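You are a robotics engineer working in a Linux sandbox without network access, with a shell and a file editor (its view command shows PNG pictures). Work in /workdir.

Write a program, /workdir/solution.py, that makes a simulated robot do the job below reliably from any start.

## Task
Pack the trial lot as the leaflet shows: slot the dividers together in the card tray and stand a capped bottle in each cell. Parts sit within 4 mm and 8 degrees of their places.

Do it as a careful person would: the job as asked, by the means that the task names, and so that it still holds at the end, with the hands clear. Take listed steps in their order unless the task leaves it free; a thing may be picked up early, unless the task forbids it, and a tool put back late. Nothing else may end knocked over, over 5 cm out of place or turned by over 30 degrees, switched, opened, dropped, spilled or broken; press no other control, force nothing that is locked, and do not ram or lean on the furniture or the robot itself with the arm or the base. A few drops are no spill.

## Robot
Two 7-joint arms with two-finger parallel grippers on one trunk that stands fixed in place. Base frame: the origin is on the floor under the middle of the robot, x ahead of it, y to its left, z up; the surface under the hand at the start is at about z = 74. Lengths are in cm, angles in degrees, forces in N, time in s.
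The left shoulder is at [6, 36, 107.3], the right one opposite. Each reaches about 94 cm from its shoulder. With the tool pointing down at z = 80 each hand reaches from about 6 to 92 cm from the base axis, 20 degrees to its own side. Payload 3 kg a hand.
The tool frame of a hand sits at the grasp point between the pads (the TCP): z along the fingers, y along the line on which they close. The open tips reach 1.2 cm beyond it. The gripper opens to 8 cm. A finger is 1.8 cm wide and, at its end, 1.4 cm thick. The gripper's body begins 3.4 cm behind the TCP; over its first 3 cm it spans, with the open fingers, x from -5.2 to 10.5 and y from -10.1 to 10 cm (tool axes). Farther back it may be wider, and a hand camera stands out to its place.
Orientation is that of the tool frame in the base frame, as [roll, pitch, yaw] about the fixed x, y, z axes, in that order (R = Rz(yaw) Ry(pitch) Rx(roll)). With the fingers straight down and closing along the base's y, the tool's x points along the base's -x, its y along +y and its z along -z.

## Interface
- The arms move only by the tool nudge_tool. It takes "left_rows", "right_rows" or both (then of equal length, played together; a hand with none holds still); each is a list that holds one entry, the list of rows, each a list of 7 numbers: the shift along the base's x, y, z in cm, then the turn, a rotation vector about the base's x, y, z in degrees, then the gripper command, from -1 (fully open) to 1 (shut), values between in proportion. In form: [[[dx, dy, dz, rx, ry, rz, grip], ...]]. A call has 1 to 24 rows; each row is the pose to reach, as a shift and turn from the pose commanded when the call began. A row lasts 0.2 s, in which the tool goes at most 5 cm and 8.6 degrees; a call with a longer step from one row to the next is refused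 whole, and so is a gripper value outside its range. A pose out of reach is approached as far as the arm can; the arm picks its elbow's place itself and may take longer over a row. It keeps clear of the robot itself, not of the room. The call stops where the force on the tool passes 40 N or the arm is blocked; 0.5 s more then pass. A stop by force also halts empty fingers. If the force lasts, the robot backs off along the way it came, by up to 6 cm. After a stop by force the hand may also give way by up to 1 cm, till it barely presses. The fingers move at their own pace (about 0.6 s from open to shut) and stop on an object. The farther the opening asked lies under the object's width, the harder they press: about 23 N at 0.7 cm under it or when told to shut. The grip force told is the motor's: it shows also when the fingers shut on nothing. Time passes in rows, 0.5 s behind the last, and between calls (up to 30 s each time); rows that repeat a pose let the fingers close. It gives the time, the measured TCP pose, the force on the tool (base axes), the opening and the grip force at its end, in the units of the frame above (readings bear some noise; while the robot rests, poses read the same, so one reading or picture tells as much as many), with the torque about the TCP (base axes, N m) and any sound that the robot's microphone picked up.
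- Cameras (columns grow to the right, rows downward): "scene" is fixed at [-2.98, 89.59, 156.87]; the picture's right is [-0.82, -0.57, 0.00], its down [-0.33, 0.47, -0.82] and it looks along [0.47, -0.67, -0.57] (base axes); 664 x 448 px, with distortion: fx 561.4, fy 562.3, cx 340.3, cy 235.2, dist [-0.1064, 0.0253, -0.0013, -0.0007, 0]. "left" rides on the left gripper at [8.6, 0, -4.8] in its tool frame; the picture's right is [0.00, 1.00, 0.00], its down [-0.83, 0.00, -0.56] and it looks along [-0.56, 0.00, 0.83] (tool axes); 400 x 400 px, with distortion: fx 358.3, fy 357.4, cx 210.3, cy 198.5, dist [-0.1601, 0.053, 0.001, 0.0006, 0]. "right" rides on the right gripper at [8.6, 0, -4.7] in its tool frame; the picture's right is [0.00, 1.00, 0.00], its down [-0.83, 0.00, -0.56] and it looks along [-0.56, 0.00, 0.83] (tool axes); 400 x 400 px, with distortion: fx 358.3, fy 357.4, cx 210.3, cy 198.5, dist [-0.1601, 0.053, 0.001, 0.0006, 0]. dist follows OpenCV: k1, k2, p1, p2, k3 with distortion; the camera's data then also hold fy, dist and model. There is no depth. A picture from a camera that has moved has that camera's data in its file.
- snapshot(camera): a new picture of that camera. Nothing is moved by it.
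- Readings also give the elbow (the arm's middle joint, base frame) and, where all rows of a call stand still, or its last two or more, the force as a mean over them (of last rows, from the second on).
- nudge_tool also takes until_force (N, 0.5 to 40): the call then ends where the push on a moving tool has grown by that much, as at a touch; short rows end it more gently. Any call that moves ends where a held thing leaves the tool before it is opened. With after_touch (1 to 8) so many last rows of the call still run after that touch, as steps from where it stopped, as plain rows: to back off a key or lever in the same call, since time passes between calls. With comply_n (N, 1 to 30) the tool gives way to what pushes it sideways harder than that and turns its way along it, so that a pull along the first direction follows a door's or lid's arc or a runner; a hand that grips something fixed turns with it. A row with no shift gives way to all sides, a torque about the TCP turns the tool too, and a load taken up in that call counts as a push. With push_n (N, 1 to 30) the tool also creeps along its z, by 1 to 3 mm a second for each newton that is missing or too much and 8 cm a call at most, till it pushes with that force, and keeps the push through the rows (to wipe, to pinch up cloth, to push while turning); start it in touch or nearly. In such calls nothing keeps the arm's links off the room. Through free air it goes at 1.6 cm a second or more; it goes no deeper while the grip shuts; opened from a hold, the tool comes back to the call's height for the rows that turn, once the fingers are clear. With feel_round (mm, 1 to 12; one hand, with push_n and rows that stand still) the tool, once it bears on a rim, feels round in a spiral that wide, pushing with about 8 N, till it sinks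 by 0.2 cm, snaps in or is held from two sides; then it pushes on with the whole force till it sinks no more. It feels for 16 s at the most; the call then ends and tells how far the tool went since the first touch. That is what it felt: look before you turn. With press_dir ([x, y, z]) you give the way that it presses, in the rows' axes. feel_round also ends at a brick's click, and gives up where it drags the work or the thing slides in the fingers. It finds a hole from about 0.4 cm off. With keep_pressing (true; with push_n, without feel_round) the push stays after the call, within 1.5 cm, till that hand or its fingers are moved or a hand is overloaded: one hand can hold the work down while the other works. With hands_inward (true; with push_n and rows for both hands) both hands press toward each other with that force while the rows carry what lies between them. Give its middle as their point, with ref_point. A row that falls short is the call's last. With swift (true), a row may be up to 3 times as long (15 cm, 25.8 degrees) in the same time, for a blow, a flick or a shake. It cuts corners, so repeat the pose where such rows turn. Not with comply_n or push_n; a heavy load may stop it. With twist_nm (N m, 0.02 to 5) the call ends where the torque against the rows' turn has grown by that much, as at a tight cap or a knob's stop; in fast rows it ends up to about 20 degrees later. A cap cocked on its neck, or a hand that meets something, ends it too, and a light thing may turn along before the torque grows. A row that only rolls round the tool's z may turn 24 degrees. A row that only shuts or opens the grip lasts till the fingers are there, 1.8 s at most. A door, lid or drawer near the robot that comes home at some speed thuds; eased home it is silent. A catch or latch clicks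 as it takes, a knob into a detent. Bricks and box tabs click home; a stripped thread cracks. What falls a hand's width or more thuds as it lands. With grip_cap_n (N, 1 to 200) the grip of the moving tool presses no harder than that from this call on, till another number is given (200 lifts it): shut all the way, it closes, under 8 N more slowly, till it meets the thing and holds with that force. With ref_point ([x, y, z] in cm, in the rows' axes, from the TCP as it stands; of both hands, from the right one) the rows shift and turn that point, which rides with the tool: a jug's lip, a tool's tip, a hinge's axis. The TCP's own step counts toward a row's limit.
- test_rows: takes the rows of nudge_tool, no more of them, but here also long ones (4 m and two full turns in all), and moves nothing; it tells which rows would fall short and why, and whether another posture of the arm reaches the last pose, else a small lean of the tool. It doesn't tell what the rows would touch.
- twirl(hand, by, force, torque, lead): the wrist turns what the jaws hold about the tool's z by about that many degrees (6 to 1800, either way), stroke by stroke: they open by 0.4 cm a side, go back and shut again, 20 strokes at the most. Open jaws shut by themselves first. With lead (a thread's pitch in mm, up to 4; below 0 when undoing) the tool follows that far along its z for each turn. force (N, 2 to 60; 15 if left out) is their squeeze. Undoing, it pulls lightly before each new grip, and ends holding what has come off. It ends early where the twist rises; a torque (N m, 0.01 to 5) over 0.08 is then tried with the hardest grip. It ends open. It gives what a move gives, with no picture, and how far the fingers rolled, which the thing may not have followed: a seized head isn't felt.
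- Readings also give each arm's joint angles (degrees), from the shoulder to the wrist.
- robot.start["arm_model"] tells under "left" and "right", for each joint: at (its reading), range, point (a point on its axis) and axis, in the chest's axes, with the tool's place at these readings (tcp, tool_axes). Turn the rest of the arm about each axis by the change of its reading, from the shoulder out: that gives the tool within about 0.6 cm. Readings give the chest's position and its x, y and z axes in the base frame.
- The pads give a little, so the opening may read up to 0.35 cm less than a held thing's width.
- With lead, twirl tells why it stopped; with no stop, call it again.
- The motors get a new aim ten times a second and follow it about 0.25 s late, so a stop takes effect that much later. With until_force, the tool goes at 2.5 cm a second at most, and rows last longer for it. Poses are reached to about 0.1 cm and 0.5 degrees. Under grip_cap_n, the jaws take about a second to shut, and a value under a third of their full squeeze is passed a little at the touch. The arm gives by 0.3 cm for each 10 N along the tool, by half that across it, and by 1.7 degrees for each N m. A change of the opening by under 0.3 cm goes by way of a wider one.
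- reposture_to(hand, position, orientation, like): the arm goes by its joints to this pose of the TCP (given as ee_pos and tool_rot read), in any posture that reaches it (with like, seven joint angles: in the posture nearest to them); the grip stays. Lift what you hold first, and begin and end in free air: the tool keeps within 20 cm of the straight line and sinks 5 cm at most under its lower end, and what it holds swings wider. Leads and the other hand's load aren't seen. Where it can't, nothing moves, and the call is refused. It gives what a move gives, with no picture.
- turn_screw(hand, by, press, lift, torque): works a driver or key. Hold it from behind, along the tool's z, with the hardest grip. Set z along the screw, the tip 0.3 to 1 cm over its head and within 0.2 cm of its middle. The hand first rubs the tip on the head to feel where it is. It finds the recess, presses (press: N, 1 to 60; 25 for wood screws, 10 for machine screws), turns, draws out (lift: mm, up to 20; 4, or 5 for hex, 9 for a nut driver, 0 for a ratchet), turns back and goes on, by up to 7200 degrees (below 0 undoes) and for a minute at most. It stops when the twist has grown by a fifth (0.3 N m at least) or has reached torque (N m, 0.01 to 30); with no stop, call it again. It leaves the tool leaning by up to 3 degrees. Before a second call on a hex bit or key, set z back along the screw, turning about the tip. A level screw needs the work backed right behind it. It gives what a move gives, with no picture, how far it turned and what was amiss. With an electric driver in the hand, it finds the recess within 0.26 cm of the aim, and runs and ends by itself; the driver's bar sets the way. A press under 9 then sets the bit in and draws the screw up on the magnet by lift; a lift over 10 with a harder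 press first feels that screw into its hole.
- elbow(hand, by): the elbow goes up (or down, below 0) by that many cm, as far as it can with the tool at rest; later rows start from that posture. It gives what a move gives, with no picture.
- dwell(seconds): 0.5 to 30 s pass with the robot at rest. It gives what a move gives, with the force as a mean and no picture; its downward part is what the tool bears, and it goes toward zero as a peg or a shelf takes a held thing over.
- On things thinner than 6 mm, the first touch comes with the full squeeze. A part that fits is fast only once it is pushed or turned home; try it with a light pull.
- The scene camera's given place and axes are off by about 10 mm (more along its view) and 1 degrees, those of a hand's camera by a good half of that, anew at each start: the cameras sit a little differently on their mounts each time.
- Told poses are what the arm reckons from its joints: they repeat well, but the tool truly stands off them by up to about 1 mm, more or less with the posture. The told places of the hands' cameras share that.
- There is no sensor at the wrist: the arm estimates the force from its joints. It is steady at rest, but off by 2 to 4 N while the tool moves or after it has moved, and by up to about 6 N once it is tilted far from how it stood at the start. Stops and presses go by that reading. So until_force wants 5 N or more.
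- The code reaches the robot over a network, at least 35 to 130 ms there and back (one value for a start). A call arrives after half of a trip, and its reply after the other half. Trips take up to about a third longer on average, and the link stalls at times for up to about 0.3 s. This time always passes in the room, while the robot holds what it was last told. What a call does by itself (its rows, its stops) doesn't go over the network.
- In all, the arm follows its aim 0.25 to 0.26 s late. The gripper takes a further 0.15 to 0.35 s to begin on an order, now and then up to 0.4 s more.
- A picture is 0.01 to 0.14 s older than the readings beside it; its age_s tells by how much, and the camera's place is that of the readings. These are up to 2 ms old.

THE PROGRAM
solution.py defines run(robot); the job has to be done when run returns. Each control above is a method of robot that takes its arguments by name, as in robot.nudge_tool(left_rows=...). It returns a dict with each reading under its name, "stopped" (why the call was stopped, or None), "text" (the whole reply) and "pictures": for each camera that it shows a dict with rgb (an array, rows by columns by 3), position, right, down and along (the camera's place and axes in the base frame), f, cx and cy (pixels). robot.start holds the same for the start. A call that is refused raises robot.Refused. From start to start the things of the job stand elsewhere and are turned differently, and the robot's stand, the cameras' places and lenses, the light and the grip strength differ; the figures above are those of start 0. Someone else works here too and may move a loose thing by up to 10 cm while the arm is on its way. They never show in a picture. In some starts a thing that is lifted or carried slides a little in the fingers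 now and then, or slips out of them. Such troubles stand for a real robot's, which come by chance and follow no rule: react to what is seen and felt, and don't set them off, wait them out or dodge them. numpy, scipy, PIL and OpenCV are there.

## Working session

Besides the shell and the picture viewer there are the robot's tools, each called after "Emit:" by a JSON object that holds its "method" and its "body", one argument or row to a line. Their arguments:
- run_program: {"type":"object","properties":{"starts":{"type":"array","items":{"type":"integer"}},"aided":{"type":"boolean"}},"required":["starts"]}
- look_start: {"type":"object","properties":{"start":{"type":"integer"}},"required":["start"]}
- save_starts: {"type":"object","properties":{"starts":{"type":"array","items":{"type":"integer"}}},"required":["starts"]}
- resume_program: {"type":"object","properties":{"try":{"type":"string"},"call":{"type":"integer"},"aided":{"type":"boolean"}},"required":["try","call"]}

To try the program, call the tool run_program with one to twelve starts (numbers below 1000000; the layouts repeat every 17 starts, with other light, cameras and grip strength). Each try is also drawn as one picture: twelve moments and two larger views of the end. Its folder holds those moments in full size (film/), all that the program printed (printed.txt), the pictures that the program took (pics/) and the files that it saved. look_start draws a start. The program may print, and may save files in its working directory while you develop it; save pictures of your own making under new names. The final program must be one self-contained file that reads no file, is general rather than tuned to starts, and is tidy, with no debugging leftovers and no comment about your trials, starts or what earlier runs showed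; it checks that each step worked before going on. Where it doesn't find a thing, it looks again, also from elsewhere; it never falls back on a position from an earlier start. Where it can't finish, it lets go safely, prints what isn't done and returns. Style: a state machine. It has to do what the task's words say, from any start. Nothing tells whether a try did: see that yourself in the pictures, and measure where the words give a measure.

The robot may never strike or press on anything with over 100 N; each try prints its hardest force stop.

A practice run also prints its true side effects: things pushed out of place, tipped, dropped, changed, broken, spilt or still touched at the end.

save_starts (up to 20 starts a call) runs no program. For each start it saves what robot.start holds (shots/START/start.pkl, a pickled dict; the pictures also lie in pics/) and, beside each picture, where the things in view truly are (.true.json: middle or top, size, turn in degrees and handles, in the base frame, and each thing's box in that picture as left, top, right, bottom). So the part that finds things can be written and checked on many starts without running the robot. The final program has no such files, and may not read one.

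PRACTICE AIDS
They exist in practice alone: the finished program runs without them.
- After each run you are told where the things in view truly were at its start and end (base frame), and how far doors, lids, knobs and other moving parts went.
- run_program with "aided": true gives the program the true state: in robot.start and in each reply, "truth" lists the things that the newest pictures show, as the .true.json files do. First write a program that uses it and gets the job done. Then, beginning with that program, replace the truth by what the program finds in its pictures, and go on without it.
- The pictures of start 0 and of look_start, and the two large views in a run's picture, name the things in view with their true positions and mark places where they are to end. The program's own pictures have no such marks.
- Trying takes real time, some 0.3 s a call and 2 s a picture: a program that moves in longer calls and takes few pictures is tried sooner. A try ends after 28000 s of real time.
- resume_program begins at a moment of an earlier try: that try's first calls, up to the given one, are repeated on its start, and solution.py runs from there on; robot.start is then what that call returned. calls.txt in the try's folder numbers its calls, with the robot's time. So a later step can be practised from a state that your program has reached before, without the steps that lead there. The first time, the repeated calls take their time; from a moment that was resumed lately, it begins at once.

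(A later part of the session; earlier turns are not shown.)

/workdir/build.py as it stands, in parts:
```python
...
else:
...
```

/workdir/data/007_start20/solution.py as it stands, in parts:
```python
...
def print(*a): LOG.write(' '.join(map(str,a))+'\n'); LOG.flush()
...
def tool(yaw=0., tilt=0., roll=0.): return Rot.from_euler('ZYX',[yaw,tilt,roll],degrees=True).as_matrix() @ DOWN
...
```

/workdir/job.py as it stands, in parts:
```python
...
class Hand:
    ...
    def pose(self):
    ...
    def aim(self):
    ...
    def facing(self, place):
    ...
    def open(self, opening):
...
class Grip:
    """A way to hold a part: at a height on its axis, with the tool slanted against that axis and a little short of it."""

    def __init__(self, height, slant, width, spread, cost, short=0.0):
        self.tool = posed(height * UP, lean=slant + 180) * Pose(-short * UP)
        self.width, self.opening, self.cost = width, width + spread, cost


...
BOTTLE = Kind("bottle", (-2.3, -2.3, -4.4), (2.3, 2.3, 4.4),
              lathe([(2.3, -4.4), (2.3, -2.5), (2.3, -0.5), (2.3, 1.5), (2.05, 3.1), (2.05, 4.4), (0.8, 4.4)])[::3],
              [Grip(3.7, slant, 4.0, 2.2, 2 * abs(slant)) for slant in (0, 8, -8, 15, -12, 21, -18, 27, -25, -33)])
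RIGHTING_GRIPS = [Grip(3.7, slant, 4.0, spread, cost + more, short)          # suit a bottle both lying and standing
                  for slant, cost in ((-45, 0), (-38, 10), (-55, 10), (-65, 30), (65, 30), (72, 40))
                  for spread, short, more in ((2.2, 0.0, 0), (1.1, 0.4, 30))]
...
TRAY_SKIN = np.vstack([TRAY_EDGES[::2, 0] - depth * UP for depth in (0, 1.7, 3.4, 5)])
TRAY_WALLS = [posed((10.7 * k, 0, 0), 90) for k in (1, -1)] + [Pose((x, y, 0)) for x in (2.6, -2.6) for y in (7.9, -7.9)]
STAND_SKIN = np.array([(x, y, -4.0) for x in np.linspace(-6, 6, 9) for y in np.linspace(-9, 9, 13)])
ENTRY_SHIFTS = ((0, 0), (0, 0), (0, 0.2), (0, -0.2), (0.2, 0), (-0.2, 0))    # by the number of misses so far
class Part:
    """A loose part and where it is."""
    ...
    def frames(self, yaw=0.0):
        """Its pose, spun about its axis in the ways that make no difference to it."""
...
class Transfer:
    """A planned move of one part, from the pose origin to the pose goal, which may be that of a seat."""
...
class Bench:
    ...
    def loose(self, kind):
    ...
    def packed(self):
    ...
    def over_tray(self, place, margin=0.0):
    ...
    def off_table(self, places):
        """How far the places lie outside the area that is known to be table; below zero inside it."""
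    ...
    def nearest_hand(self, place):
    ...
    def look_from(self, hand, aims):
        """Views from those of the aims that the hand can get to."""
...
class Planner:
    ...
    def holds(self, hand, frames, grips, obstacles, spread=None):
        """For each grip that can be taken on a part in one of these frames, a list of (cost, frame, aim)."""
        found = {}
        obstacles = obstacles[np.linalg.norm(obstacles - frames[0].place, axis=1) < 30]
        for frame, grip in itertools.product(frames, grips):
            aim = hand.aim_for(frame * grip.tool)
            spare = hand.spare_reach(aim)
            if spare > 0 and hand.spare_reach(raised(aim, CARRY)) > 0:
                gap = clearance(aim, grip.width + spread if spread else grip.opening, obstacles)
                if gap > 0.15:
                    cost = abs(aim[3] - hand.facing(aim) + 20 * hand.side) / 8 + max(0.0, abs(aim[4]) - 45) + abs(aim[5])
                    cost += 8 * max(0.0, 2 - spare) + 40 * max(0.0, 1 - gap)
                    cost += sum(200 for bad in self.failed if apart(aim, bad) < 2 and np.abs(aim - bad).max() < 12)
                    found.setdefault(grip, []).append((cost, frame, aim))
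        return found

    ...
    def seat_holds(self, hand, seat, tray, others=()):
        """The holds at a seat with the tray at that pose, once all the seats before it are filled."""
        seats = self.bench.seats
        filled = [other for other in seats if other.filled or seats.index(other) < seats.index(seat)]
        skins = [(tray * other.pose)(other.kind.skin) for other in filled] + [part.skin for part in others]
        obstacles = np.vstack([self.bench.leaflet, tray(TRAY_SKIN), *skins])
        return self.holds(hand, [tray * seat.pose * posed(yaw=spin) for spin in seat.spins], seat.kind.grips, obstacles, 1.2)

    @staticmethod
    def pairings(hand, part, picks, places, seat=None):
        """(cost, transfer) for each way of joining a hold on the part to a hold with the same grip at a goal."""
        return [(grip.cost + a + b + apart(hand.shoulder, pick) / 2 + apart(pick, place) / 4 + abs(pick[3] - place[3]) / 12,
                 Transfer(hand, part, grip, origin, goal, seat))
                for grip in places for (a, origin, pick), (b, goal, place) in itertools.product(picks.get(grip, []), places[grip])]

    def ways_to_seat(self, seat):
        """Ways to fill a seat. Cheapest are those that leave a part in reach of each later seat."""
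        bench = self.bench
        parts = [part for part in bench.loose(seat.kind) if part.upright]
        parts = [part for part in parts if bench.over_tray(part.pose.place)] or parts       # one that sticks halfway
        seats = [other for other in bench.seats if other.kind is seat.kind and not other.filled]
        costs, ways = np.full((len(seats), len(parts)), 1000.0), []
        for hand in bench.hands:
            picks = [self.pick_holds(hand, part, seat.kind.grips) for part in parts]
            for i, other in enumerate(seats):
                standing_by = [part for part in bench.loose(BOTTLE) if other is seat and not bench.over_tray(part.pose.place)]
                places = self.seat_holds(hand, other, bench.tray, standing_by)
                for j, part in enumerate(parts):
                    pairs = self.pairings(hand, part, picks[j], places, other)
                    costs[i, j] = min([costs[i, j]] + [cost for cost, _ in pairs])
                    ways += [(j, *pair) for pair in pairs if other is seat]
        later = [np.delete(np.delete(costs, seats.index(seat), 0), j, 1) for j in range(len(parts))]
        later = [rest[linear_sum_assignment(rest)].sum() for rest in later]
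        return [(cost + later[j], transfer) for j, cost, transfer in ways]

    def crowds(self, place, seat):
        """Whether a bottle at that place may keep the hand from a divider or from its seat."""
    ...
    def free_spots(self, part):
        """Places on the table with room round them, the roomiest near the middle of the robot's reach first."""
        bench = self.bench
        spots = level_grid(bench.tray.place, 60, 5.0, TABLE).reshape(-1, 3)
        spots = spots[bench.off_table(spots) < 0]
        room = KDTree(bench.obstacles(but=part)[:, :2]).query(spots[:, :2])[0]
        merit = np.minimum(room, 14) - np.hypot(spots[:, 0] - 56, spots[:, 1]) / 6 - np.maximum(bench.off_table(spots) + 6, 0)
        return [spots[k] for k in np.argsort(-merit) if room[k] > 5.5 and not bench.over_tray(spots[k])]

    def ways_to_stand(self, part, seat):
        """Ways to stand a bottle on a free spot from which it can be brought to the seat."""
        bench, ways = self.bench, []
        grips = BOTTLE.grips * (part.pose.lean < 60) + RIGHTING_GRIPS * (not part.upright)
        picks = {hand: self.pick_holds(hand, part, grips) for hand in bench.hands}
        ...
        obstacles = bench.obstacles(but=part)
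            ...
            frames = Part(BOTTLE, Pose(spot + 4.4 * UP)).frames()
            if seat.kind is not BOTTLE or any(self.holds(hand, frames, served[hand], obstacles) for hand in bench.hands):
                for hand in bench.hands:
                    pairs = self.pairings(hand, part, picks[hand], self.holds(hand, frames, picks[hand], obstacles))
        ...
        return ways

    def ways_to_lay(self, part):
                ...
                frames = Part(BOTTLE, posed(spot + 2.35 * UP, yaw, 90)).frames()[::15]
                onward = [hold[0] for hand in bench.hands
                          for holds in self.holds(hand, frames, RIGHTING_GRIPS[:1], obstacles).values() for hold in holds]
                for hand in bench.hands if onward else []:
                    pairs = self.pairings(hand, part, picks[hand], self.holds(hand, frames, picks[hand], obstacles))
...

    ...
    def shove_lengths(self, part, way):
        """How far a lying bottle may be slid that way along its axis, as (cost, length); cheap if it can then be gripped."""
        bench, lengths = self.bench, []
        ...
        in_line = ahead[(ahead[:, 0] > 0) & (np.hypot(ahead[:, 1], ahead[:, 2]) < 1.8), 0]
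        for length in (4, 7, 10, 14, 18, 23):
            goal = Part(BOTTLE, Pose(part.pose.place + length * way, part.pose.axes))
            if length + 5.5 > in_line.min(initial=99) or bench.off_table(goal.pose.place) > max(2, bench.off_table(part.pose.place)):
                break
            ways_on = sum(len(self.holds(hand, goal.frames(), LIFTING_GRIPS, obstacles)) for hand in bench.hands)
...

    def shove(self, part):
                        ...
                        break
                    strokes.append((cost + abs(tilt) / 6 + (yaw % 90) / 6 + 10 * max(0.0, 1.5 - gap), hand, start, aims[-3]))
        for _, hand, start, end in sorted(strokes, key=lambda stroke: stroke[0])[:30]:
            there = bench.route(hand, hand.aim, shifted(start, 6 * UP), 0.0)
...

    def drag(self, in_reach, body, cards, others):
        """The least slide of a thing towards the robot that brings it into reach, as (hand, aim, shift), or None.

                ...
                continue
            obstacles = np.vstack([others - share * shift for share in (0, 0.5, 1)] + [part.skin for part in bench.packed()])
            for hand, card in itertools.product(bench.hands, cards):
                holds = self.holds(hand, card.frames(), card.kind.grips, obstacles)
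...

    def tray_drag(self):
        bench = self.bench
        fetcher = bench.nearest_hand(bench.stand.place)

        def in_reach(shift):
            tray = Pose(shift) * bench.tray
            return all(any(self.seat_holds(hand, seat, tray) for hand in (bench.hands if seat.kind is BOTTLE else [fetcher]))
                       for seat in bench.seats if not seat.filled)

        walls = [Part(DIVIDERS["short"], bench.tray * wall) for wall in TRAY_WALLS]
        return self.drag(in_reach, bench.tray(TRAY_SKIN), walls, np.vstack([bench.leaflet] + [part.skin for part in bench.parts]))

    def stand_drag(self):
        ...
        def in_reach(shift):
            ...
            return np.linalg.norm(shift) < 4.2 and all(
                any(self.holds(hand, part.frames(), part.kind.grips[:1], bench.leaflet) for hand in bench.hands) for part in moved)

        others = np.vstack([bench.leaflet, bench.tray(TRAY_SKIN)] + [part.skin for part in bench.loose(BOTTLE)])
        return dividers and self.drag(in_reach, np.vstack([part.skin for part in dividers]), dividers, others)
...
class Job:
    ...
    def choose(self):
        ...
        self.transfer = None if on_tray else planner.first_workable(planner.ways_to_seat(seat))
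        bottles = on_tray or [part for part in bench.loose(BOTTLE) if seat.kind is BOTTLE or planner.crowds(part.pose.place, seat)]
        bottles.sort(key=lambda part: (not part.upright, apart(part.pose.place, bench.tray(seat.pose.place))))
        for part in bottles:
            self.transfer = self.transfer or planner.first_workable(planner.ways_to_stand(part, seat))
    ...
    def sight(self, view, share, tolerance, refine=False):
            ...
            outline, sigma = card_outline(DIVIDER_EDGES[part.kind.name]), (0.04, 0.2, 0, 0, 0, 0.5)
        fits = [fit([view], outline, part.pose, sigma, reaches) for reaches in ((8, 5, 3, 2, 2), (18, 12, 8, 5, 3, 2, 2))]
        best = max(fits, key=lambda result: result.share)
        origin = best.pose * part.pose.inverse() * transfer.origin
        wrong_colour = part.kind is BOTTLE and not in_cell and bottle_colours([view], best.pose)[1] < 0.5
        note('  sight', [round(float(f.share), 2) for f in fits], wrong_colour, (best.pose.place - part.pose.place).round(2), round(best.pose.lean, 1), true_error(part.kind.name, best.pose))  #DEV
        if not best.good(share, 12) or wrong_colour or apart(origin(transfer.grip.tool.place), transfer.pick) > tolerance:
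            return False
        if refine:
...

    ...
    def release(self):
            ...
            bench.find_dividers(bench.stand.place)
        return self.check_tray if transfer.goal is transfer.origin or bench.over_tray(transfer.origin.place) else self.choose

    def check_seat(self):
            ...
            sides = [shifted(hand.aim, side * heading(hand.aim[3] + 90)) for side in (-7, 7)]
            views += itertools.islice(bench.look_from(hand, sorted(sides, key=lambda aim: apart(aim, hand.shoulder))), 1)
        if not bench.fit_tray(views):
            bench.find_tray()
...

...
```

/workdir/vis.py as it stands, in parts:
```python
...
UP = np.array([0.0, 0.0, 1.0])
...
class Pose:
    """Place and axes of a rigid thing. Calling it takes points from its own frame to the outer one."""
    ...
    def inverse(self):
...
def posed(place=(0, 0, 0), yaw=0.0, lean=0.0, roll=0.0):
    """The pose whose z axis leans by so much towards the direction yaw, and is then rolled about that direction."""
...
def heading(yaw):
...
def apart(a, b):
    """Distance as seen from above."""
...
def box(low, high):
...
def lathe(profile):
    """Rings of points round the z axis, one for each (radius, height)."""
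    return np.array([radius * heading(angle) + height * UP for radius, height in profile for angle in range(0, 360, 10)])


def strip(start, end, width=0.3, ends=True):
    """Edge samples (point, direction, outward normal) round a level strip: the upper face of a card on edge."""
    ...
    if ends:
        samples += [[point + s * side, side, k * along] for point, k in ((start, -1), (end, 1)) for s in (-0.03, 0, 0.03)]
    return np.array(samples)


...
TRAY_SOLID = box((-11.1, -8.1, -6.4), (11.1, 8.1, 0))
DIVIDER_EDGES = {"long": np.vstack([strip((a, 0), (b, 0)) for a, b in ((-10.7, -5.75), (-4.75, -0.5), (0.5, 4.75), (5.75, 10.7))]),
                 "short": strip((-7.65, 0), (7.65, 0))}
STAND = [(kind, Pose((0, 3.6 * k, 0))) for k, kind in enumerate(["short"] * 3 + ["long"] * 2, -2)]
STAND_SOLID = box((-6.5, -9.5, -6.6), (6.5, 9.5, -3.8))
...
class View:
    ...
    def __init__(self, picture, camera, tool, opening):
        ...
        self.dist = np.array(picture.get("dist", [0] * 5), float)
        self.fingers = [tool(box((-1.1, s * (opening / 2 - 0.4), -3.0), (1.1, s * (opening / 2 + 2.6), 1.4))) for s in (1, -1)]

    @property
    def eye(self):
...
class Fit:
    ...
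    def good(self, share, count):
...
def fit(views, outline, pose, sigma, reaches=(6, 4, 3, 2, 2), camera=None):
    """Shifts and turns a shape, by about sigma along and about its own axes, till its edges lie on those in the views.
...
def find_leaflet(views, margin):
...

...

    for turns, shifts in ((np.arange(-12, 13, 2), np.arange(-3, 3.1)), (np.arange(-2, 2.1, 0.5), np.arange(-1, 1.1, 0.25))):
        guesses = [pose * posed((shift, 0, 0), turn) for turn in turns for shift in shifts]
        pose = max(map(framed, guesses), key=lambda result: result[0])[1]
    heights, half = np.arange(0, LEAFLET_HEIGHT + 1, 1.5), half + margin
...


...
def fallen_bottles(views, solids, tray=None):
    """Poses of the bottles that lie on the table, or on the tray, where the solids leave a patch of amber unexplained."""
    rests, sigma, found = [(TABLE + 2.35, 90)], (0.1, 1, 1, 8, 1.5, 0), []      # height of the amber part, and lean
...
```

```bash
cd /workdir && ls runs/018_start8 | head -20; awk '$1>=205 && $1<=345' runs/018_start8/log.txt | grep -v 'watch \[' | cut -c1-200 | head -120
```

```text
calls.txt
film
film.png
log.txt
pics
printed.txt
solution.py
states.pkl
tape.pkl
 206.3     pic 42
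 206.3   fallen [36.1  6.8 76.4] 90 0.22 17 [1.   0.91]
 206.3   fallen [36.1  6.8 76.4] 90 0.23 18 [1.   0.94]
 210.5     pic 43
 213.3     pic 44
 213.3 stand 1.0 0.99 [54.45 35.74 80.63] -57.0
 213.3   slid short -0.0 10 0.98 <err [ 0.01 -0.08  0.03] -0.1>
 213.3   slid short 0.0 11 0.98 <err [-0.07 -0.02  0.03] -0.1>
 213.3   slid short 0.0 11 0.98 <err [-0.05 -0.07  0.03] -0.0>
 213.3   slid long -0.0 2 0.5 <err [-1.21 27.08 -2.47] 56.0>
 213.3   slid long 0.0 121 0.49 <err [ 2.31 29.36 -2.47] 56.0>
 213.3   stocked ['short', 'short', 'short']
 213.3 STATE check_tray
 216.5     pic 45
 219.4     pic 46
 219.4 fit_tray 0.97 894 [ 0.06 -0.02] -0.32 <err [-0.04 -0.08 -0.  ] -0.3>
 219.4   sitting [0.88, 0.95, 0.95, 0.92, 0.92] 220 [ 0.15 -0.11  2.59] 1.6 -0.0 <true [0.02 0.07 2.75] tilt 4>
 222.4     pic 47
 224.5     pic 48
 224.5   sitting [0.42, 0.42, 0.97, 0.97, 0.97] 211 [ 0.22 -0.08  2.75] 3.2 0.0 <true [0.02 0.07 2.75] tilt 4>
 224.5   sitting [0.05, 0.09, 0.09, 0.08, 0.05] 15 [0.09 0.32 1.86] 0.2 0.3 <true [-11.45  19.57   0.25] tilt 0>
 224.5   sitting [0.04, 0.09, 0.09, 0.09, 0.06] 14 [0.09 0.14 1.82] 0.1 -0.1 <true [-12.5   22.5    0.25] tilt 0>
 224.5   sitting [0.06, 0.07, 0.09, 0.09, 0.05] 15 [0.09 0.13 2.07] 0.4 -0.1 <true [-10.45  27.33   0.25] tilt 0>
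 224.5   sitting [0.06, 0.06, 0.06] 7 [0.09 0.08 0.06] 0.0 0.0 <true [-12.12 -24.69  -0.4 ] tilt 0>
 224.5   sitting [0.14, 0.14, 0.16] 19 [0.01 0.36 1.16] 0.0 0.0 <true [-10.07 -19.86  -0.4 ] tilt 0>
 224.5   sitting [0.14, 0.15, 0.17] 20 [0.03 0.38 1.16] 0.0 0.0 <true [ -8.02 -15.03  -0.4 ] tilt 0>
 224.5   sitting [0.27, 0.28, 0.29] 35 [0.25 0.28 0.86] 0.0 0.0 <true [ -5.96 -10.2   -0.4 ] tilt 0>
 224.5   sitting [0.26, 0.25, 0.24] 32 [ 0.38 -0.33  0.54] 0.0 0.0 <true [-23.78  -4.85  -0.6 ] tilt 0>
 224.5   sitting [0.13, 0.13, 0.13] 16 [-0.09 -0.17  1.69] 0.0 0.0 <true [-21.73  -0.02  -0.6 ] tilt 0>
 224.5   sitting [0.13, 0.13, 0.13] 16 [ 0.02 -0.18  1.69] 0.0 0.0 <true [ -3.17 -17.08  -0.4 ] tilt 0>
 224.5   sitting [0.28, 0.29, 0.27] 34 [ 0.2  -0.32  0.65] 0.0 0.0 <true [ -1.12 -12.25  -0.4 ] tilt 0>
 224.5   sitting [0.05, 0.06, 0.07] 8 [-0.21  0.09  1.47] 0.0 0.0 <true [-18.94  -6.9   -0.6 ] tilt 0>
 224.5   sitting [0.12, 0.12, 0.12] 14 [-0.03  0.23  0.18] 0.0 0.0 <true [-16.88  -2.07  -0.6 ] tilt 0>
 224.5   sitting [0.12, 0.11, 0.12] 15 [ 0.01 -0.02  1.59] 0.0 0.0 <true [-14.83   2.76  -0.6 ] tilt 0>
 224.5   sitting [0.27, 0.27, 0.25] 33 [0.18 0.17 0.61] 0.0 0.0 <true [  3.72 -14.31  -0.4 ] tilt 0>
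 224.5 STATE draw_near
 224.5 STATE choose
 230.0 PLAN 1 right long seat [ 0.   0.  -0.9] [58.6, 10.5, 82.2, 66.8, 3.2, 0.0] [58.4, 10.4, 79.4, 66.7, -0.0, 0.0]
 230.0 STATE approach
 237.3     pic 49
 237.3   sight [0.87, 0.87] False [ 0.02 -0.04  0.  ] 3.2 <err [ 0.06 -0.16  0.  ] -0.4>
 239.1     pic 50
 239.1   sight [0.66, 0.66] False [-0.05 -0.03  0.  ] 3.2 <err [ 0.01 -0.19  0.01] -0.4>
 239.1 STATE grasp
 243.6   gripped 0.28 [-0.   -0.02 -0.   -0.08 -0.31  0.21]
 243.6 STATE lift
 246.2 STATE carry
 247.8     pic 51
 247.8   pads 1.0 [-0.   -0.01 -0.  ]
 247.8 fit_tray 0.0 1 [ 0.   -0.05] -0.07 <err [  0.    -0.19 -11.3 ] -0.3>
 247.8 SETBACK put_back the tray is not where it was seen
 247.8 STATE put_back
 247.8 STATE carry
 249.5 STATE lower
 250.9   entry [ 0.02 -0.02  8.01 -0.17 -0.11  0.01] <err [-0.02 -0.08  0.01] 0.4>
 256.1   lowered 0.11 [ 0.03 -0.   -0.05 -0.07 -0.11  0.01]
 256.1 STATE release
 259.7 STATE check_tray
 269.6     pic 52
 272.3     pic 53
 272.3 fit_tray 0.96 886 [-0.18 -0.04] -0.41 <err [-0.03 -0.01 -0.  ] 0.3>
 272.3   sitting [0.82, 0.92, 0.94, 0.94, 0.92] 219 [ 0.15 -0.02  2.67] 1.6 0.2 <true [0.   0.03 2.65] tilt 3>
 274.7     pic 54
 276.8     pic 55
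 276.8   sitting [0.42, 0.43, 0.96, 0.96, 0.96] 224 [ 0.16 -0.02  2.72] 2.9 0.3 <true [0.   0.03 2.65] tilt 3>
 276.8   sitting [0.07, 0.07, 0.1, 0.08, 0.03] 17 [0.12 0.25 1.78] 0.1 0.3 <true [-11.64  19.7    0.25] tilt 0>
 276.8   sitting [0.05, 0.06, 0.08, 0.08, 0.03] 13 [ 0.12 -0.12  1.82] 0.3 0.1 <true [-12.6   22.6    0.25] tilt 0>
 276.8   sitting [0.04, 0.06, 0.08, 0.08, 0.05] 13 [0.13 0.41 2.18] 0.6 -0.1 <true [-10.46  27.4    0.25] tilt 0>
 276.8   sitting [0.03, 0.02, 0.02] 3 [0.19 0.09 0.21] 0.0 0.0 <true [-12.31 -24.45  -0.4 ] tilt 0>
 276.8   sitting [0.15, 0.13, 0.13] 18 [-0.05  0.09 -0.14] 0.0 0.0 <true [-10.17 -19.66  -0.4 ] tilt 0>
 276.8   sitting [0.13, 0.11, 0.12] 16 [-0.01  0.08 -0.11] 0.0 0.0 <true [ -8.04 -14.86  -0.4 ] tilt 0>
 276.8   sitting [0.24, 0.24, 0.23] 29 [-0.36  0.16  0.16] 0.0 0.0 <true [ -5.9  -10.07  -0.4 ] tilt 0>
 276.8   sitting [0.2, 0.2, 0.18] 24 [ 0.05 -0.29  0.22] 0.0 0.0 <true [-24.    -4.69  -0.6 ] tilt 0>
 276.8   sitting [0.14, 0.13, 0.13] 17 [ 0.03 -0.29  0.23] 0.0 0.0 <true [-21.87   0.1   -0.6 ] tilt 0>
 276.8   sitting [0.14, 0.11, 0.11] 17 [-0.06 -0.28  0.18] 0.0 0.0 <true [ -3.23 -17.    -0.4 ] tilt 0>
 276.8   sitting [0.3, 0.29, 0.27] 36 [-0.28 -0.23  0.43] 0.0 0.0 <true [ -1.1  -12.21  -0.4 ] tilt 0>
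 276.8   sitting [0.04, 0.05, 0.05] 6 [ 0.05 -0.27  1.58] 0.0 0.0 <true [-19.2   -6.83  -0.6 ] tilt 0>
 276.8   sitting [0.15, 0.12, 0.11] 17 [0.09 0.35 0.24] 0.0 0.0 <true [-17.06  -2.04  -0.6 ] tilt 0>
 276.8   sitting [0.14, 0.12, 0.13] 17 [0.06 0.36 0.16] 0.0 0.0 <true [-14.93   2.76  -0.6 ] tilt 0>
 276.8   sitting [0.26, 0.25, 0.24] 31 [-0.27  0.31  0.45] 0.0 0.0 <true [  3.71 -14.35  -0.4 ] tilt 0>
 276.8 STATE draw_near
 276.8 STATE choose
 276.8 PLAN 1 left long seat [ 0.   0.  -0.9] [58.6, 10.4, 82.2, -113.4, -2.9, -0.0] [58.6, 10.4, 79.4, -113.7, -0.0, 0.0]
 276.8 STATE approach
 283.5     pic 56
 283.5   sight [0.79, 0.79] False [-0.    0.05 -0.  ] 2.9 <err [-0.02  0.01  0.07] 0.5>
 285.1     pic 57
 285.1   sight [0.69, 0.69] False [ 0.01  0.03 -0.  ] 2.9 <err [-0.    0.04  0.06] 0.6>
 285.1 STATE grasp
 289.6   gripped 0.28 [-0.   -0.04 -0.   -0.05  0.01 -0.09]
 289.6 STATE lift
 292.2 STATE carry
 293.8     pic 58
 293.8   pads 1.0 [ 0.   -0.01 -0.  ]
 293.8 fit_tray 0.0 0 [-0.  0.] -0.02 <err [ -0.03  -0.11 -11.3 ] 0.3>
 293.8 SETBACK put_back the tray is not where it was seen
 293.8 STATE put_back
 293.8 STATE carry
 295.5 STATE lower
 296.9   entry [-0.02 -0.01  7.92  0.05 -0.19 -0.19] <err [-0.04 -0.01 -0.01] -0.4>
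 302.1   lowered 0.09 [ 0.   -0.05 -0.08  0.05  0.01 -0.19]
 302.1 STATE release
 305.6 STATE check_tray
 308.3     pic 59
 311.0     pic 60
 311.0 fit_tray 0.97 889 [-0.06 -0.04] 0.21 <err [-0.01 -0.08 -0.  ] 0.5>
 311.0   sitting [0.9, 0.96, 0.96, 0.96, 0.94] 222 [0.14 0.01 2.47] 1.7 0.1 <true [0.   0.03 2.55] tilt 3>
 314.0     pic 61
 316.1     pic 62
 316.1   sitting [0.42, 0.55, 0.98, 0.98, 0.98] 212 [0.19 0.02 2.65] 2.8 0.2 <true [0.   0.03 2.55] tilt 3>
 316.1   sitting [0.05, 0.08, 0.08, 0.08, 0.05] 14 [ 0.09 -0.13  1.93] 0.5 0.2 <true [-11.64  19.7    0.25] tilt 0>
 316.1   sitting [0.04, 0.07, 0.1, 0.1, 0.06] 16 [0.08 0.43 2.06] 0.4 -0.1 <true [-12.6   22.6    0.25] tilt 0>
 316.1   sitting [0.06, 0.08, 0.08, 0.09, 0.05] 14 [0.08 0.17 2.07] 0.4 -0.2 <true [-10.46  27.4    0.25] tilt 0>
 316.1   sitting [0.07, 0.07, 0.05] 8 [-0.02  0.07  0.71] 0.0 0.0 <true [-12.31 -24.45  -0.4 ] tilt 0>
 316.1   sitting [0.14, 0.14, 0.15] 18 [-0.02  0.35  1.16] 0.0 0.0 <true [-10.17 -19.66  -0.4 ] tilt 0>
 316.1   sitting [0.13, 0.15, 0.16] 19 [-0.05  0.38  1.21] 0.0 0.0 <true [ -8.04 -14.86  -0.4 ] tilt 0>
 316.1   sitting [0.25, 0.27, 0.29] 34 [0.27 0.26 0.84] 0.0 0.0 <true [ -5.9  -10.07  -0.4 ] tilt 0>
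 316.1   sitting [0.26, 0.27, 0.25] 33 [ 0.25 -0.26  1.1 ] 0.0 0.0 <true [-24.    -4.69  -0.6 ] tilt 0>
 316.1   sitting [0.13, 0.14, 0.14] 16 [-0.05 -0.16  1.72] 0.0 0.0 <true [-21.87   0.1   -0.6 ] tilt 0>
 316.1   sitting [0.12, 0.13, 0.15] 18 [-0.19 -0.15  1.85] 0.0 0.0 <true [ -3.23 -17.    -0.4 ] tilt 0>
```

```bash
cd /workdir && cat tmp/pics.py; cat devhead.py; cat rp.py | head -60
```

```text
"""python3 tmp/pics.py OUT RUN:CLOCK[:n] ...  -> sheet of the n last snapshots up to that clock"""
import sys; sys.path.insert(0,'/workdir')
import rp, dv, cv2, numpy as np
ims=[]; cache={}
for a in sys.argv[2:]:
    run,clock,*n=a.split(':'); n=int(n[0]) if n else 1
    if run not in cache:
        cache.clear(); start,calls=rp.load_tape(run); t=0; S=[]
        for c in calls:
            if isinstance(c[2],dict): t=c[2].get('clock',t)
            if c[0]=='snapshot': S.append((t,c[2]['pictures'][c[1]['camera']]['rgb']))
        cache[run]=S; del calls
    for t,rgb in [s for s in cache[run] if s[0]<=float(clock)+0.06][-n:]:
        im=np.ascontiguousarray(rgb[...,::-1]); cv2.putText(im,f'{run[4:]} {t:.0f}',(5,18),0,0.55,(0,255,255),2); ims.append(im)
dv.sheet(ims,min(4,len(ims)),sys.argv[1])
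import pickle, time, traceback, os
import io
np.set_printoptions(suppress=True)
_LOG = open('log.txt', 'w'); _S = dict(truth=None, clock=0, n=0, calls=0, t0=time.time(), state='')
def note(*a):
    if a[0] == 'STATE': _S['state'] = a[1]
    _LOG.write(f"{_S['clock']:6.1f} " + ' '.join(map(str, a)) + '\n'); _LOG.flush()
class _P(pickle.Pickler):
    def persistent_id(s, o):
        if isinstance(o, type) and o.__module__ == __name__: return 'class ' + o.__name__
        if isinstance(o, Recorder): return 'robot'
        if isinstance(o, View): return 'view'
        if isinstance(o, Kind): return 'kind ' + o.name
        if isinstance(o, np.ndarray) and o.nbytes > 200000: return 'view'
_ST = open('states.pkl', 'wb')
def note_state(job, state):
    note('STATE', state.__name__)
    b = io.BytesIO(); _P(b).dump(job); pickle.dump((_S['calls'], _S['clock'], state.__name__, b.getvalue()), _ST); _ST.flush()
def note_exception(): note(traceback.format_exc()[-700:])
def note_reading(hand):
    r = hand.reading
    extra = [l[:140] for l in r['text'].split('\n') if l and not l.startswith(('left_', 'right_', 'chest', 'clock', 'left joints', 'right joints', 'truth'))]
    if extra: note('    TEXT', hand.name, hand.aim.round(1), r[hand.name + '_wrist_force'], hand.opening, extra)
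def note_view(): note('    pic', _S['n'])
def _near(name, place):
    c = [t for t in _S['truth'] or [] if name in t['name']]
    return min(c, key=lambda t: np.linalg.norm(np.array(t['centre']) - place)) if c else None
def true_error(name, pose):
    place = pose(np.array([0, 0, {'tray': -3.15, 'bottle': 0}.get(name, -2.9)]))
    t = _near(name, place)
    if t is None: return ''
    return f"<err {(place - t['centre']).round(2)} " + (f"tilt {t['tilt']}>" if name == 'bottle' else f"{(pose.yaw - t['yaw'] + 90) % 180 - 90:.1f}>")
def true_seat(seat):
    t = _near('tray', np.zeros(3))
    if t is None: return ''
    out = []
    for yaw in (t['yaw'], t['yaw'] + 180):
        g = posed(np.array(t['centre']) + [0, 0, 3.15], yaw) * seat.pose
        c = g([0, 0, 0 if seat.kind.name == 'bottle' else -2.9]); b = _near(seat.kind.name, c)
        if b: out.append((abs(wrapped(yaw - _S['job'].bench.tray.yaw)), f"<true {(b['centre'] - c).round(2)} tilt {b['tilt']}>"))
    return min(out)[1] if out else ''
class Recorder:
    def __init__(s, robot):
        s.r = robot; s.Refused = robot.Refused; s.start = robot.start; s.last = robot.start; s.tape = open('tape.pkl', 'wb')
        _S['truth'] = robot.start.get('truth'); pickle.dump(dict(robot.start), s.tape)
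    def __getattr__(s, name):
        def call(**kw):
            try: r = getattr(s.r, name)(**kw)
            except s.Refused as e:
                pickle.dump((name, kw, 'Refused: ' + str(e)), s.tape); _S['calls'] += 1; note('    REFUSED', name, str(e)[:200]); raise
            pickle.dump((name, kw, dict(r)), s.tape); s.tape.flush(); _S['calls'] += 1
            if r.get('truth'): _S['truth'] = r['truth']
            if 'clock' in r: _S['clock'] = r['clock']
            if name == 'snapshot': _S['n'] += 1
            if name == 'test_rows' and 'every row' not in r['text']: note('    test_rows', r['text'][:260].replace('\n', ' '))
            return r
        return call
"""offline replay of a tape"""
import pickle, os, sys, types, importlib.util, tempfile, numpy as np
class Stop(BaseException): pass
class Refused(Exception): pass
def load_tape(run):
    f = open(f'/workdir/runs/{run}/tape.pkl', 'rb'); start = pickle.load(f); calls = []
    while True:
        try: calls.append(pickle.load(f))
        except Exception: break
    return start, calls
def module(path):
    cwd = os.getcwd(); os.makedirs('/workdir/tmp/rp', exist_ok=True); os.chdir('/workdir/tmp/rp')
    spec = importlib.util.spec_from_file_location('sol', path); m = importlib.util.module_from_spec(spec); sys.modules['sol'] = m; spec.loader.exec_module(m)
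    os.chdir(cwd); return m
class Tape:
    Refused = Refused
    def __init__(s, run, until=10**9, skip_tests=False):
        s.start, s.calls = load_tape(run); s.k = 0; s.until = until; s.skip_tests = skip_tests
    def __getattr__(s, name):
        def call(**kw):
            if s.skip_tests:
                if name == 'test_rows': return dict(text='every row is in reach')
                while s.k < len(s.calls) and s.calls[s.k][0] == 'test_rows': s.k += 1
            if s.k >= min(s.until, len(s.calls)): raise Stop('end')
            n, k, r = s.calls[s.k]
            if n != name: raise Stop(f'diverged at {s.k}: {name} vs {n}')
            s.k += 1
            if isinstance(r, str): raise Refused(r)
            return r
        return call
def replay(run, until=10**9, path=None, clock=None):
    m = module(path or f'/workdir/runs/{run}/solution.py'); t = Tape(run, until)
    if clock is not None: t.until = next(i for i, c in enumerate(t.calls) if isinstance(c[2], dict) and c[2].get('clock', 0) > clock + 0.05)
    cwd = os.getcwd(); os.chdir('/workdir/tmp/rp')
    m.pickle = types.SimpleNamespace(dump=lambda *a: None, dumps=pickle.dumps, loads=pickle.loads)
    try: m.run(t)
    except Stop as e: print('stop:', e, 'call', t.k)
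    os.chdir(cwd)
    return m, m._S['job'], t

import io
def states(run):
    f = open(f'/workdir/runs/{run}/states.pkl', 'rb'); out = []
    while True:
        try: out.append(pickle.load(f))
        except Exception: return out
class Yes:
    Refused = Refused
    def test_rows(s, **k): return dict(text='every row is in reach')
def thaw(m, blob, robot=None):
    robot = robot or Yes()
    class U(pickle.Unpickler):
        def persistent_load(s, p): return robot if p == 'robot' else None if p == 'view' else getattr(m, p[6:]) if p.startswith('class ') else dict(m.DIVIDERS, bottle=m.BOTTLE)[p.split()[1]]
        def find_class(s, mod, name): return getattr(m, name) if hasattr(m, name) and not mod.startswith(('numpy', 'scipy', 'builtins', 'copyreg')) else super().find_class(mod, name)
    job = U(io.BytesIO(blob)).load(); m._S['job'] = job; return job
def state_at(m, run, clock, name=None, robot=None):
    s = [s for s in states(run) if s[1] <= clock + 0.05 and (name is None or s[2] == name)][-1]
    return thaw(m, s[3], robot), s
```

```bash
cd /workdir && awk '$1>=316.1 && $1<=372' runs/018_start8/log.txt | grep -v 'watch \[' | grep -v 'sitting \[0\.[0-3]' | cut -c1-200 | head -60; awk '$1>=180 && $1<=200' runs/018_start8/log.txt | grep -v 'watch \[' | cut -c1-220 | head -30; python3 tmp/pics.py tmp/s8.png 018_start8:224.5:2 018_start8:239.1 018_start8:247.8
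```

```text
 316.1     pic 62
 316.1   sitting [0.42, 0.55, 0.98, 0.98, 0.98] 212 [0.19 0.02 2.65] 2.8 0.2 <true [0.   0.03 2.55] tilt 3>
 316.1 STATE draw_near
 316.1 STATE choose
 321.3 PLAN 1 right long seat [ 0.   0.  -0.9] [58.6, 10.4, 82.1, 66.7, 17.8, 0.0] [58.6, 10.3, 79.4, 66.5, 15.0, 0.0]
 321.3 STATE approach
 327.9     pic 63
 327.9   sight [0.89, 0.89] False [ 0.   -0.04  0.  ] 2.8 <err [-0.02 -0.11  0.1 ] -0.5>
 329.6     pic 64
 329.6   sight [0.67, 0.67] False [ 0.01 -0.01  0.  ] 2.8 <err [-0.01 -0.12  0.1 ] -0.5>
 329.6 STATE grasp
 334.1   gripped 0.28 [ 0.   -0.02 -0.02  0.26  0.05  0.  ]
 334.1 STATE lift
 336.6 STATE carry
 338.2     pic 65
 338.2   pads 1.0 [-0.    0.02 -0.  ]
 338.2 fit_tray 0.96 324 [ 0.   -0.03] 0.2 <err [ 0.01 -0.08 -0.  ] -0.3>
 338.2 STATE lower
 340.1   entry [-0.01 -0.02  7.99 -0.34 -0.1   0.1 ] <err [-0.01 -0.06  0.04] 0.4>
 345.1     TEXT right [58.6 10.2 79.6 66.8 14.9 -0.1] [0.0, 0.2, 0.4] 0.28 ["stopped in row 22 (right hand): the force on the tool changed by as much as was asked; the commanded pose now lies on the r
 345.1   lowered 0.27 [ 0.03 -0.    0.12  0.11 -0.1  -0.1 ]
 345.1 STATE release
 348.9 STATE check_seat
 348.9     pic 66
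 350.8     pic 67
 350.8 fit_tray 0.92 462 [-0.03 -0.03] 0.02 <err [ 0.03 -0.13 -0.  ] -0.3>
 350.8   sitting [0.98, 0.98, 0.98, 0.42, 0.37] 199 [ 0.06 -0.04  0.11] 0.1 -0.0 <true [ 0.12 -0.03  0.05] tilt 0>
 350.8 STATE choose
 356.5 PLAN 2 left short seat [ 0.   0.  -0.4] [54.4, 35.7, 80.2, -57.0, 15.0, 0.0] [63.1, 14.0, 79.9, -23.3, 15.0, 0.0]
 356.5 STATE approach
 360.9     pic 68
 360.9   sight [0.99, 0.99] False [ 0.   -0.01  0.  ] 0.0 <err [-0.05 -0.08  0.03] -0.0>
 362.8     pic 69
 362.8   sight [0.84, 0.84] False [-0. -0.  0.] 0.0 <err [-0.05 -0.08  0.03] -0.1>
 362.8 STATE grasp
 367.5   gripped 0.24 [-0.03  0.01 -0.    0.31 -0.   -0.  ]
 367.5 STATE lift
 367.5 INJECT lift drop 4.8
 370.4 SETBACK find_lost parts keep slipping from the fingers
 370.4 STATE find_lost
 182.7 STATE carry
 186.2     pic 39
 186.2   pads 1.0 [ 0.   -0.03  0.  ]
 186.2 fit_tray 0.91 265 [-0.07 -0.01] 0.26 <err [-0.08 -0.13 -0.  ] 0.0>
 186.2 STATE lower
 186.2 INJECT lower drop 6.2
 191.1 SETBACK find_lost parts keep slipping from the fingers
 191.1 STATE find_lost
 199.7     pic 40
```

View /workdir/tmp/s8.png

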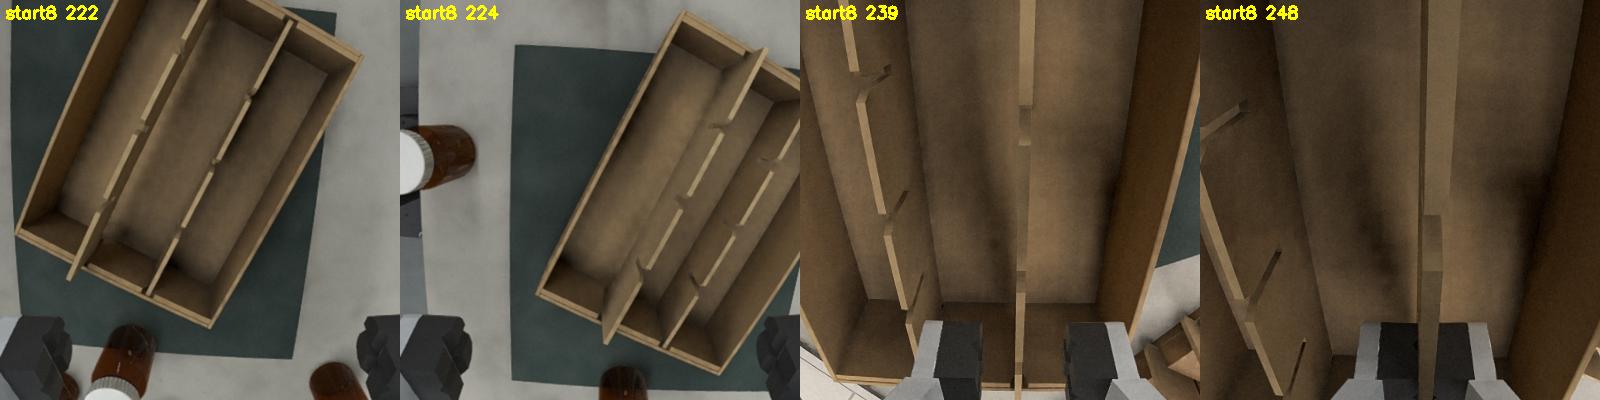

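```bash
cd /workdir && cat > tmp/tidy.py <<'EOF'
def edit(path, pairs):
    s = open(path).read()
    for a, b in pairs:
        assert s.count(a) == 1, (s.count(a), a)
        s = s.replace(a, b)
    open(path, 'w').write(s)

edit('vis.py', [
("""    return np.array([radius * heading(angle) + height * UP for radius, height in profile for angle in range(0, 360, 10)])
""", """    return np.array([radius * heading(turn) + height * UP for radius, height in profile for turn in range(0, 360, 10)])
"""),
("""        samples += [[point + s * side, side, k * along] for point, k in ((start, -1), (end, 1)) for s in (-0.03, 0, 0.03)]
""", """        samples += [[point + s * side, side, k * along]
                    for point, k in ((start, -1), (end, 1)) for s in (-0.03, 0, 0.03)]
"""),
("""DIVIDER_EDGES = {"long": np.vstack([strip((a, 0), (b, 0)) for a, b in ((-10.7, -5.75), (-4.75, -0.5), (0.5, 4.75), (5.75, 10.7))]),
""", """DIVIDER_EDGES = {"long": np.vstack([strip((a, 0), (b, 0))
                                    for a, b in ((-10.7, -5.75), (-4.75, -0.5), (0.5, 4.75), (5.75, 10.7))]),
"""),
("""        self.fingers = [tool(box((-1.1, s * (opening / 2 - 0.4), -3.0), (1.1, s * (opening / 2 + 2.6), 1.4))) for s in (1, -1)]
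""", """        self.fingers = [tool(box((-1.1, s * (opening / 2 - 0.4), -3.0), (1.1, s * (opening / 2 + 2.6), 1.4)))
                        for s in (1, -1)]
"""),
("""    for turns, shifts in ((np.arange(-12, 13, 2), np.arange(-3, 3.1)), (np.arange(-2, 2.1, 0.5), np.arange(-1, 1.1, 0.25))):
        guesses = [pose * posed((shift, 0, 0), turn) for turn in turns for shift in shifts]
""", """    coarse = np.arange(-12, 13, 2), np.arange(-3, 3.1)
    fine = np.arange(-2, 2.1, 0.5), np.arange(-1, 1.1, 0.25)
    for turns, shifts in (coarse, fine):
        guesses = [pose * posed((shift, 0, 0), turn) for turn in turns for shift in shifts]
"""),
("""Poses of the bottles that lie on the table, or on the tray, where the solids leave a patch of amber unexplained.""",
 """Poses of the bottles that lie on the table, or on the tray, where the solids leave an amber patch uncovered."""),
])

edit('job.py', [
("""A way to hold a part: at a height on its axis, with the tool slanted against that axis and a little short of it.""",
 """A way to hold a part: at a height on its axis, with the tool slanted against that axis and short of it."""),
("""TRAY_WALLS = [posed((10.7 * k, 0, 0), 90) for k in (1, -1)] + [Pose((x, y, 0)) for x in (2.6, -2.6) for y in (7.9, -7.9)]
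""", """TRAY_WALLS = ([posed((10.7 * k, 0, 0), 90) for k in (1, -1)]
              + [Pose((x, y, 0)) for x in (2.6, -2.6) for y in (7.9, -7.9)])
"""),
("""                    cost = abs(aim[3] - hand.facing(aim) + 20 * hand.side) / 8 + max(0.0, abs(aim[4]) - 45) + abs(aim[5])
                    cost += 8 * max(0.0, 2 - spare) + 40 * max(0.0, 1 - gap)
""", """                    cost = abs(aim[3] - hand.facing(aim) + 20 * hand.side) / 8 + max(0.0, abs(aim[4]) - 45)
                    cost += abs(aim[5]) + 8 * max(0.0, 2 - spare) + 40 * max(0.0, 1 - gap)
"""),
("""        return self.holds(hand, [tray * seat.pose * posed(yaw=spin) for spin in seat.spins], seat.kind.grips, obstacles, 1.2)
""", """        frames = [tray * seat.pose * posed(yaw=spin) for spin in seat.spins]
        return self.holds(hand, frames, seat.kind.grips, obstacles, spread=1.2)
"""),
("""        return [(grip.cost + a + b + apart(hand.shoulder, pick) / 2 + apart(pick, place) / 4 + abs(pick[3] - place[3]) / 12,
                 Transfer(hand, part, grip, origin, goal, seat))
                for grip in places for (a, origin, pick), (b, goal, place) in itertools.product(picks.get(grip, []), places[grip])]
""", """        pairs = []
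        for grip in places:
            for (a, origin, pick), (b, goal, place) in itertools.product(picks.get(grip, []), places[grip]):
                effort = apart(hand.shoulder, pick) / 2 + apart(pick, place) / 4 + abs(pick[3] - place[3]) / 12
                pairs.append((grip.cost + a + b + effort, Transfer(hand, part, grip, origin, goal, seat)))
        return pairs
"""),
("""        costs, ways = np.full((len(seats), len(parts)), 1000.0), []
""", """        standing_by = [part for part in bench.loose(BOTTLE) if not bench.over_tray(part.pose.place)]
        costs, ways = np.full((len(seats), len(parts)), 1000.0), []
"""),
("""                standing_by = [part for part in bench.loose(BOTTLE) if other is seat and not bench.over_tray(part.pose.place)]
                places = self.seat_holds(hand, other, bench.tray, standing_by)
""", """                places = self.seat_holds(hand, other, bench.tray, standing_by if other is seat else ())
"""),
("""        merit = np.minimum(room, 14) - np.hypot(spots[:, 0] - 56, spots[:, 1]) / 6 - np.maximum(bench.off_table(spots) + 6, 0)
""", """        near_edge = np.maximum(bench.off_table(spots) + 6, 0)
        merit = np.minimum(room, 14) - np.hypot(spots[:, 0] - 56, spots[:, 1]) / 6 - near_edge
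"""),
("""            if seat.kind is not BOTTLE or any(self.holds(hand, frames, served[hand], obstacles) for hand in bench.hands):
""", """            if seat.kind is not BOTTLE or any(self.holds(hand, frames, served[hand], obstacles) for hand in served):
"""),
("""                onward = [hold[0] for hand in bench.hands
                          for holds in self.holds(hand, frames, RIGHTING_GRIPS[:1], obstacles).values() for hold in holds]
""", """                righting = [self.holds(hand, frames, RIGHTING_GRIPS[:1], obstacles) for hand in bench.hands]
                onward = [cost for found in righting for holds in found.values() for cost, _, _ in holds]
"""),
("""How far a lying bottle may be slid that way along its axis, as (cost, length); cheap if it can then be gripped.""",
 """How far a lying bottle may slide that way along its axis, as (cost, length); cheap if a grip can follow."""),
("""        for length in (4, 7, 10, 14, 18, 23):
            goal = Part(BOTTLE, Pose(part.pose.place + length * way, part.pose.axes))
            if length + 5.5 > in_line.min(initial=99) or bench.off_table(goal.pose.place) > max(2, bench.off_table(part.pose.place)):
""", """        farthest_out = max(2, bench.off_table(part.pose.place))
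        for length in (4, 7, 10, 14, 18, 23):
            goal = Part(BOTTLE, Pose(part.pose.place + length * way, part.pose.axes))
            if length + 5.5 > in_line.min(initial=99) or bench.off_table(goal.pose.place) > farthest_out:
"""),
("""                    strokes.append((cost + abs(tilt) / 6 + (yaw % 90) / 6 + 10 * max(0.0, 1.5 - gap), hand, start, aims[-3]))
""", """                    cost += abs(tilt) / 6 + (yaw % 90) / 6 + 10 * max(0.0, 1.5 - gap)
                    strokes.append((cost, hand, start, aims[-3]))
"""),
("""            obstacles = np.vstack([others - share * shift for share in (0, 0.5, 1)] + [part.skin for part in bench.packed()])
""", """            passed = [others - share * shift for share in (0, 0.5, 1)]
            obstacles = np.vstack(passed + [part.skin for part in bench.packed()])
"""),
("""        fetcher = bench.nearest_hand(bench.stand.place)

        def in_reach(shift):
            tray = Pose(shift) * bench.tray
            return all(any(self.seat_holds(hand, seat, tray) for hand in (bench.hands if seat.kind is BOTTLE else [fetcher]))
                       for seat in bench.seats if not seat.filled)
""", """        fetcher = bench.nearest_hand(bench.stand.place)
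        servers = {seat: bench.hands if seat.kind is BOTTLE else [fetcher] for seat in bench.seats if not seat.filled}

        def in_reach(shift):
            tray = Pose(shift) * bench.tray
            return all(any(self.seat_holds(hand, seat, tray) for hand in hands) for seat, hands in servers.items())
"""),
("""        return self.drag(in_reach, bench.tray(TRAY_SKIN), walls, np.vstack([bench.leaflet] + [part.skin for part in bench.parts]))
""", """        others = np.vstack([bench.leaflet] + [part.skin for part in bench.parts])
        return self.drag(in_reach, bench.tray(TRAY_SKIN), walls, others)
"""),
("""                any(self.holds(hand, part.frames(), part.kind.grips[:1], bench.leaflet) for hand in bench.hands) for part in moved)
""", """                any(self.holds(hand, part.frames(), part.kind.grips[:1], bench.leaflet) for hand in bench.hands)
                for part in moved)
"""),
("""        bottles = on_tray or [part for part in bench.loose(BOTTLE) if seat.kind is BOTTLE or planner.crowds(part.pose.place, seat)]
""", """        bottles = on_tray or [part for part in bench.loose(BOTTLE)
                              if seat.kind is BOTTLE or planner.crowds(part.pose.place, seat)]
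"""),
("""        fits = [fit([view], outline, part.pose, sigma, reaches) for reaches in ((8, 5, 3, 2, 2), (18, 12, 8, 5, 3, 2, 2))]
        best = max(fits, key=lambda result: result.share)
        origin = best.pose * part.pose.inverse() * transfer.origin
""", """        fits = [fit([view], outline, part.pose, sigma, (*first, 8, 5, 3, 2, 2)) for first in ((), (18, 12))]
        best = max(fits, key=lambda result: result.share)
        origin = best.pose * part.pose.inverse() * transfer.origin
        moved = apart(origin(transfer.grip.tool.place), transfer.pick) > tolerance
"""),
("""        if not best.good(share, 12) or wrong_colour or apart(origin(transfer.grip.tool.place), transfer.pick) > tolerance:
""", """        if not best.good(share, 12) or wrong_colour or moved:
"""),
("""        return self.check_tray if transfer.goal is transfer.origin or bench.over_tray(transfer.origin.place) else self.choose
""", """        tray_in_doubt = transfer.goal is transfer.origin or bench.over_tray(transfer.origin.place)
        return self.check_tray if tray_in_doubt else self.choose
"""),
("""            views += itertools.islice(bench.look_from(hand, sorted(sides, key=lambda aim: apart(aim, hand.shoulder))), 1)
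""", """            sides.sort(key=lambda aim: apart(aim, hand.shoulder))
            views += itertools.islice(bench.look_from(hand, sides), 1)
"""),
])
EOF
python3 tmp/tidy.py && python3 build.py final && awk 'length>120{print FNR": "length": "$0}' solution.py
cat > tmp/lint.py <<'EOF'
import ast, re, builtins, sys, collections
src = open('solution.py').read(); tree = ast.parse(src)
names = collections.Counter(n.id for n in ast.walk(tree) if isinstance(n, ast.Name) and isinstance(n.ctx, ast.Load))
attrs = collections.Counter(n.attr for n in ast.walk(tree) if isinstance(n, ast.Attribute) and isinstance(n.ctx, ast.Load))
top = set()
for n in tree.body:
    if isinstance(n, (ast.FunctionDef, ast.ClassDef)): top.add(n.name)
    if isinstance(n, ast.Assign): top |= {t.id for x in n.targets for t in ast.walk(x) if isinstance(t, ast.Name)}
    if isinstance(n, (ast.Import, ast.ImportFrom)): top |= {a.asname or a.name for a in n.names}
print('unused top', [t for t in top if not names[t]])
for c in tree.body:
    if isinstance(c, ast.ClassDef):
        print(c.name, [f.name for f in c.body if isinstance(f, ast.FunctionDef) and not attrs[f.name] and not f.name.startswith('__')],
              {n.attr for n in ast.walk(c) if isinstance(n, ast.Attribute) and isinstance(n.ctx, ast.Store) and not attrs[n.attr]})
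for f in ast.walk(tree):
    if isinstance(f, ast.FunctionDef):
        st = {n.id for n in ast.walk(f) if isinstance(n, ast.Name) and isinstance(n.ctx, ast.Store)} | {a.arg for x in ast.walk(f) if isinstance(x, ast.arguments) for a in x.args + ([x.vararg] if x.vararg else []) + ([x.kwarg] if x.kwarg else [])} | {x.name for x in ast.walk(f) if isinstance(x, ast.FunctionDef) and x is not f}
        ld = {n.id for n in ast.walk(f) if isinstance(n, ast.Name) and isinstance(n.ctx, ast.Load)}
        if st - ld - {'_', 'self'}: print('unused in', f.name, st - ld - {'_', 'self'})
        if ld - st - top - set(dir(builtins)): print('outer in', f.name, ld - st - top - set(dir(builtins)))
EOF
python3 tmp/lint.py
```

```text
1675 lines
unused top ['run']
Pose [] set()
Camera [] set()
View [] set()
Fit [] set()
Lost [] set()
Blocked [] set()
Hand [] set()
Grip [] set()
Kind [] set()
Part [] set()
Seat [] set()
Transfer [] set()
Bench [] set()
Planner [] set()
Job [] set()
unused in pad_outline {'view'}
unused in search {'score'}
outer in outline {'samples', 'solids'}
outer in outline {'with_body', 'solids'}
outer in framed {'masks', 'half', 'board', 'sides'}
outer in move {'step'}
outer in clear {'load', 'obstacles', 'hand', 'opening'}
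outer in in_reach {'self', 'servers', 'bench'}
outer in in_reach {'self', 'dividers', 'bench'}
```

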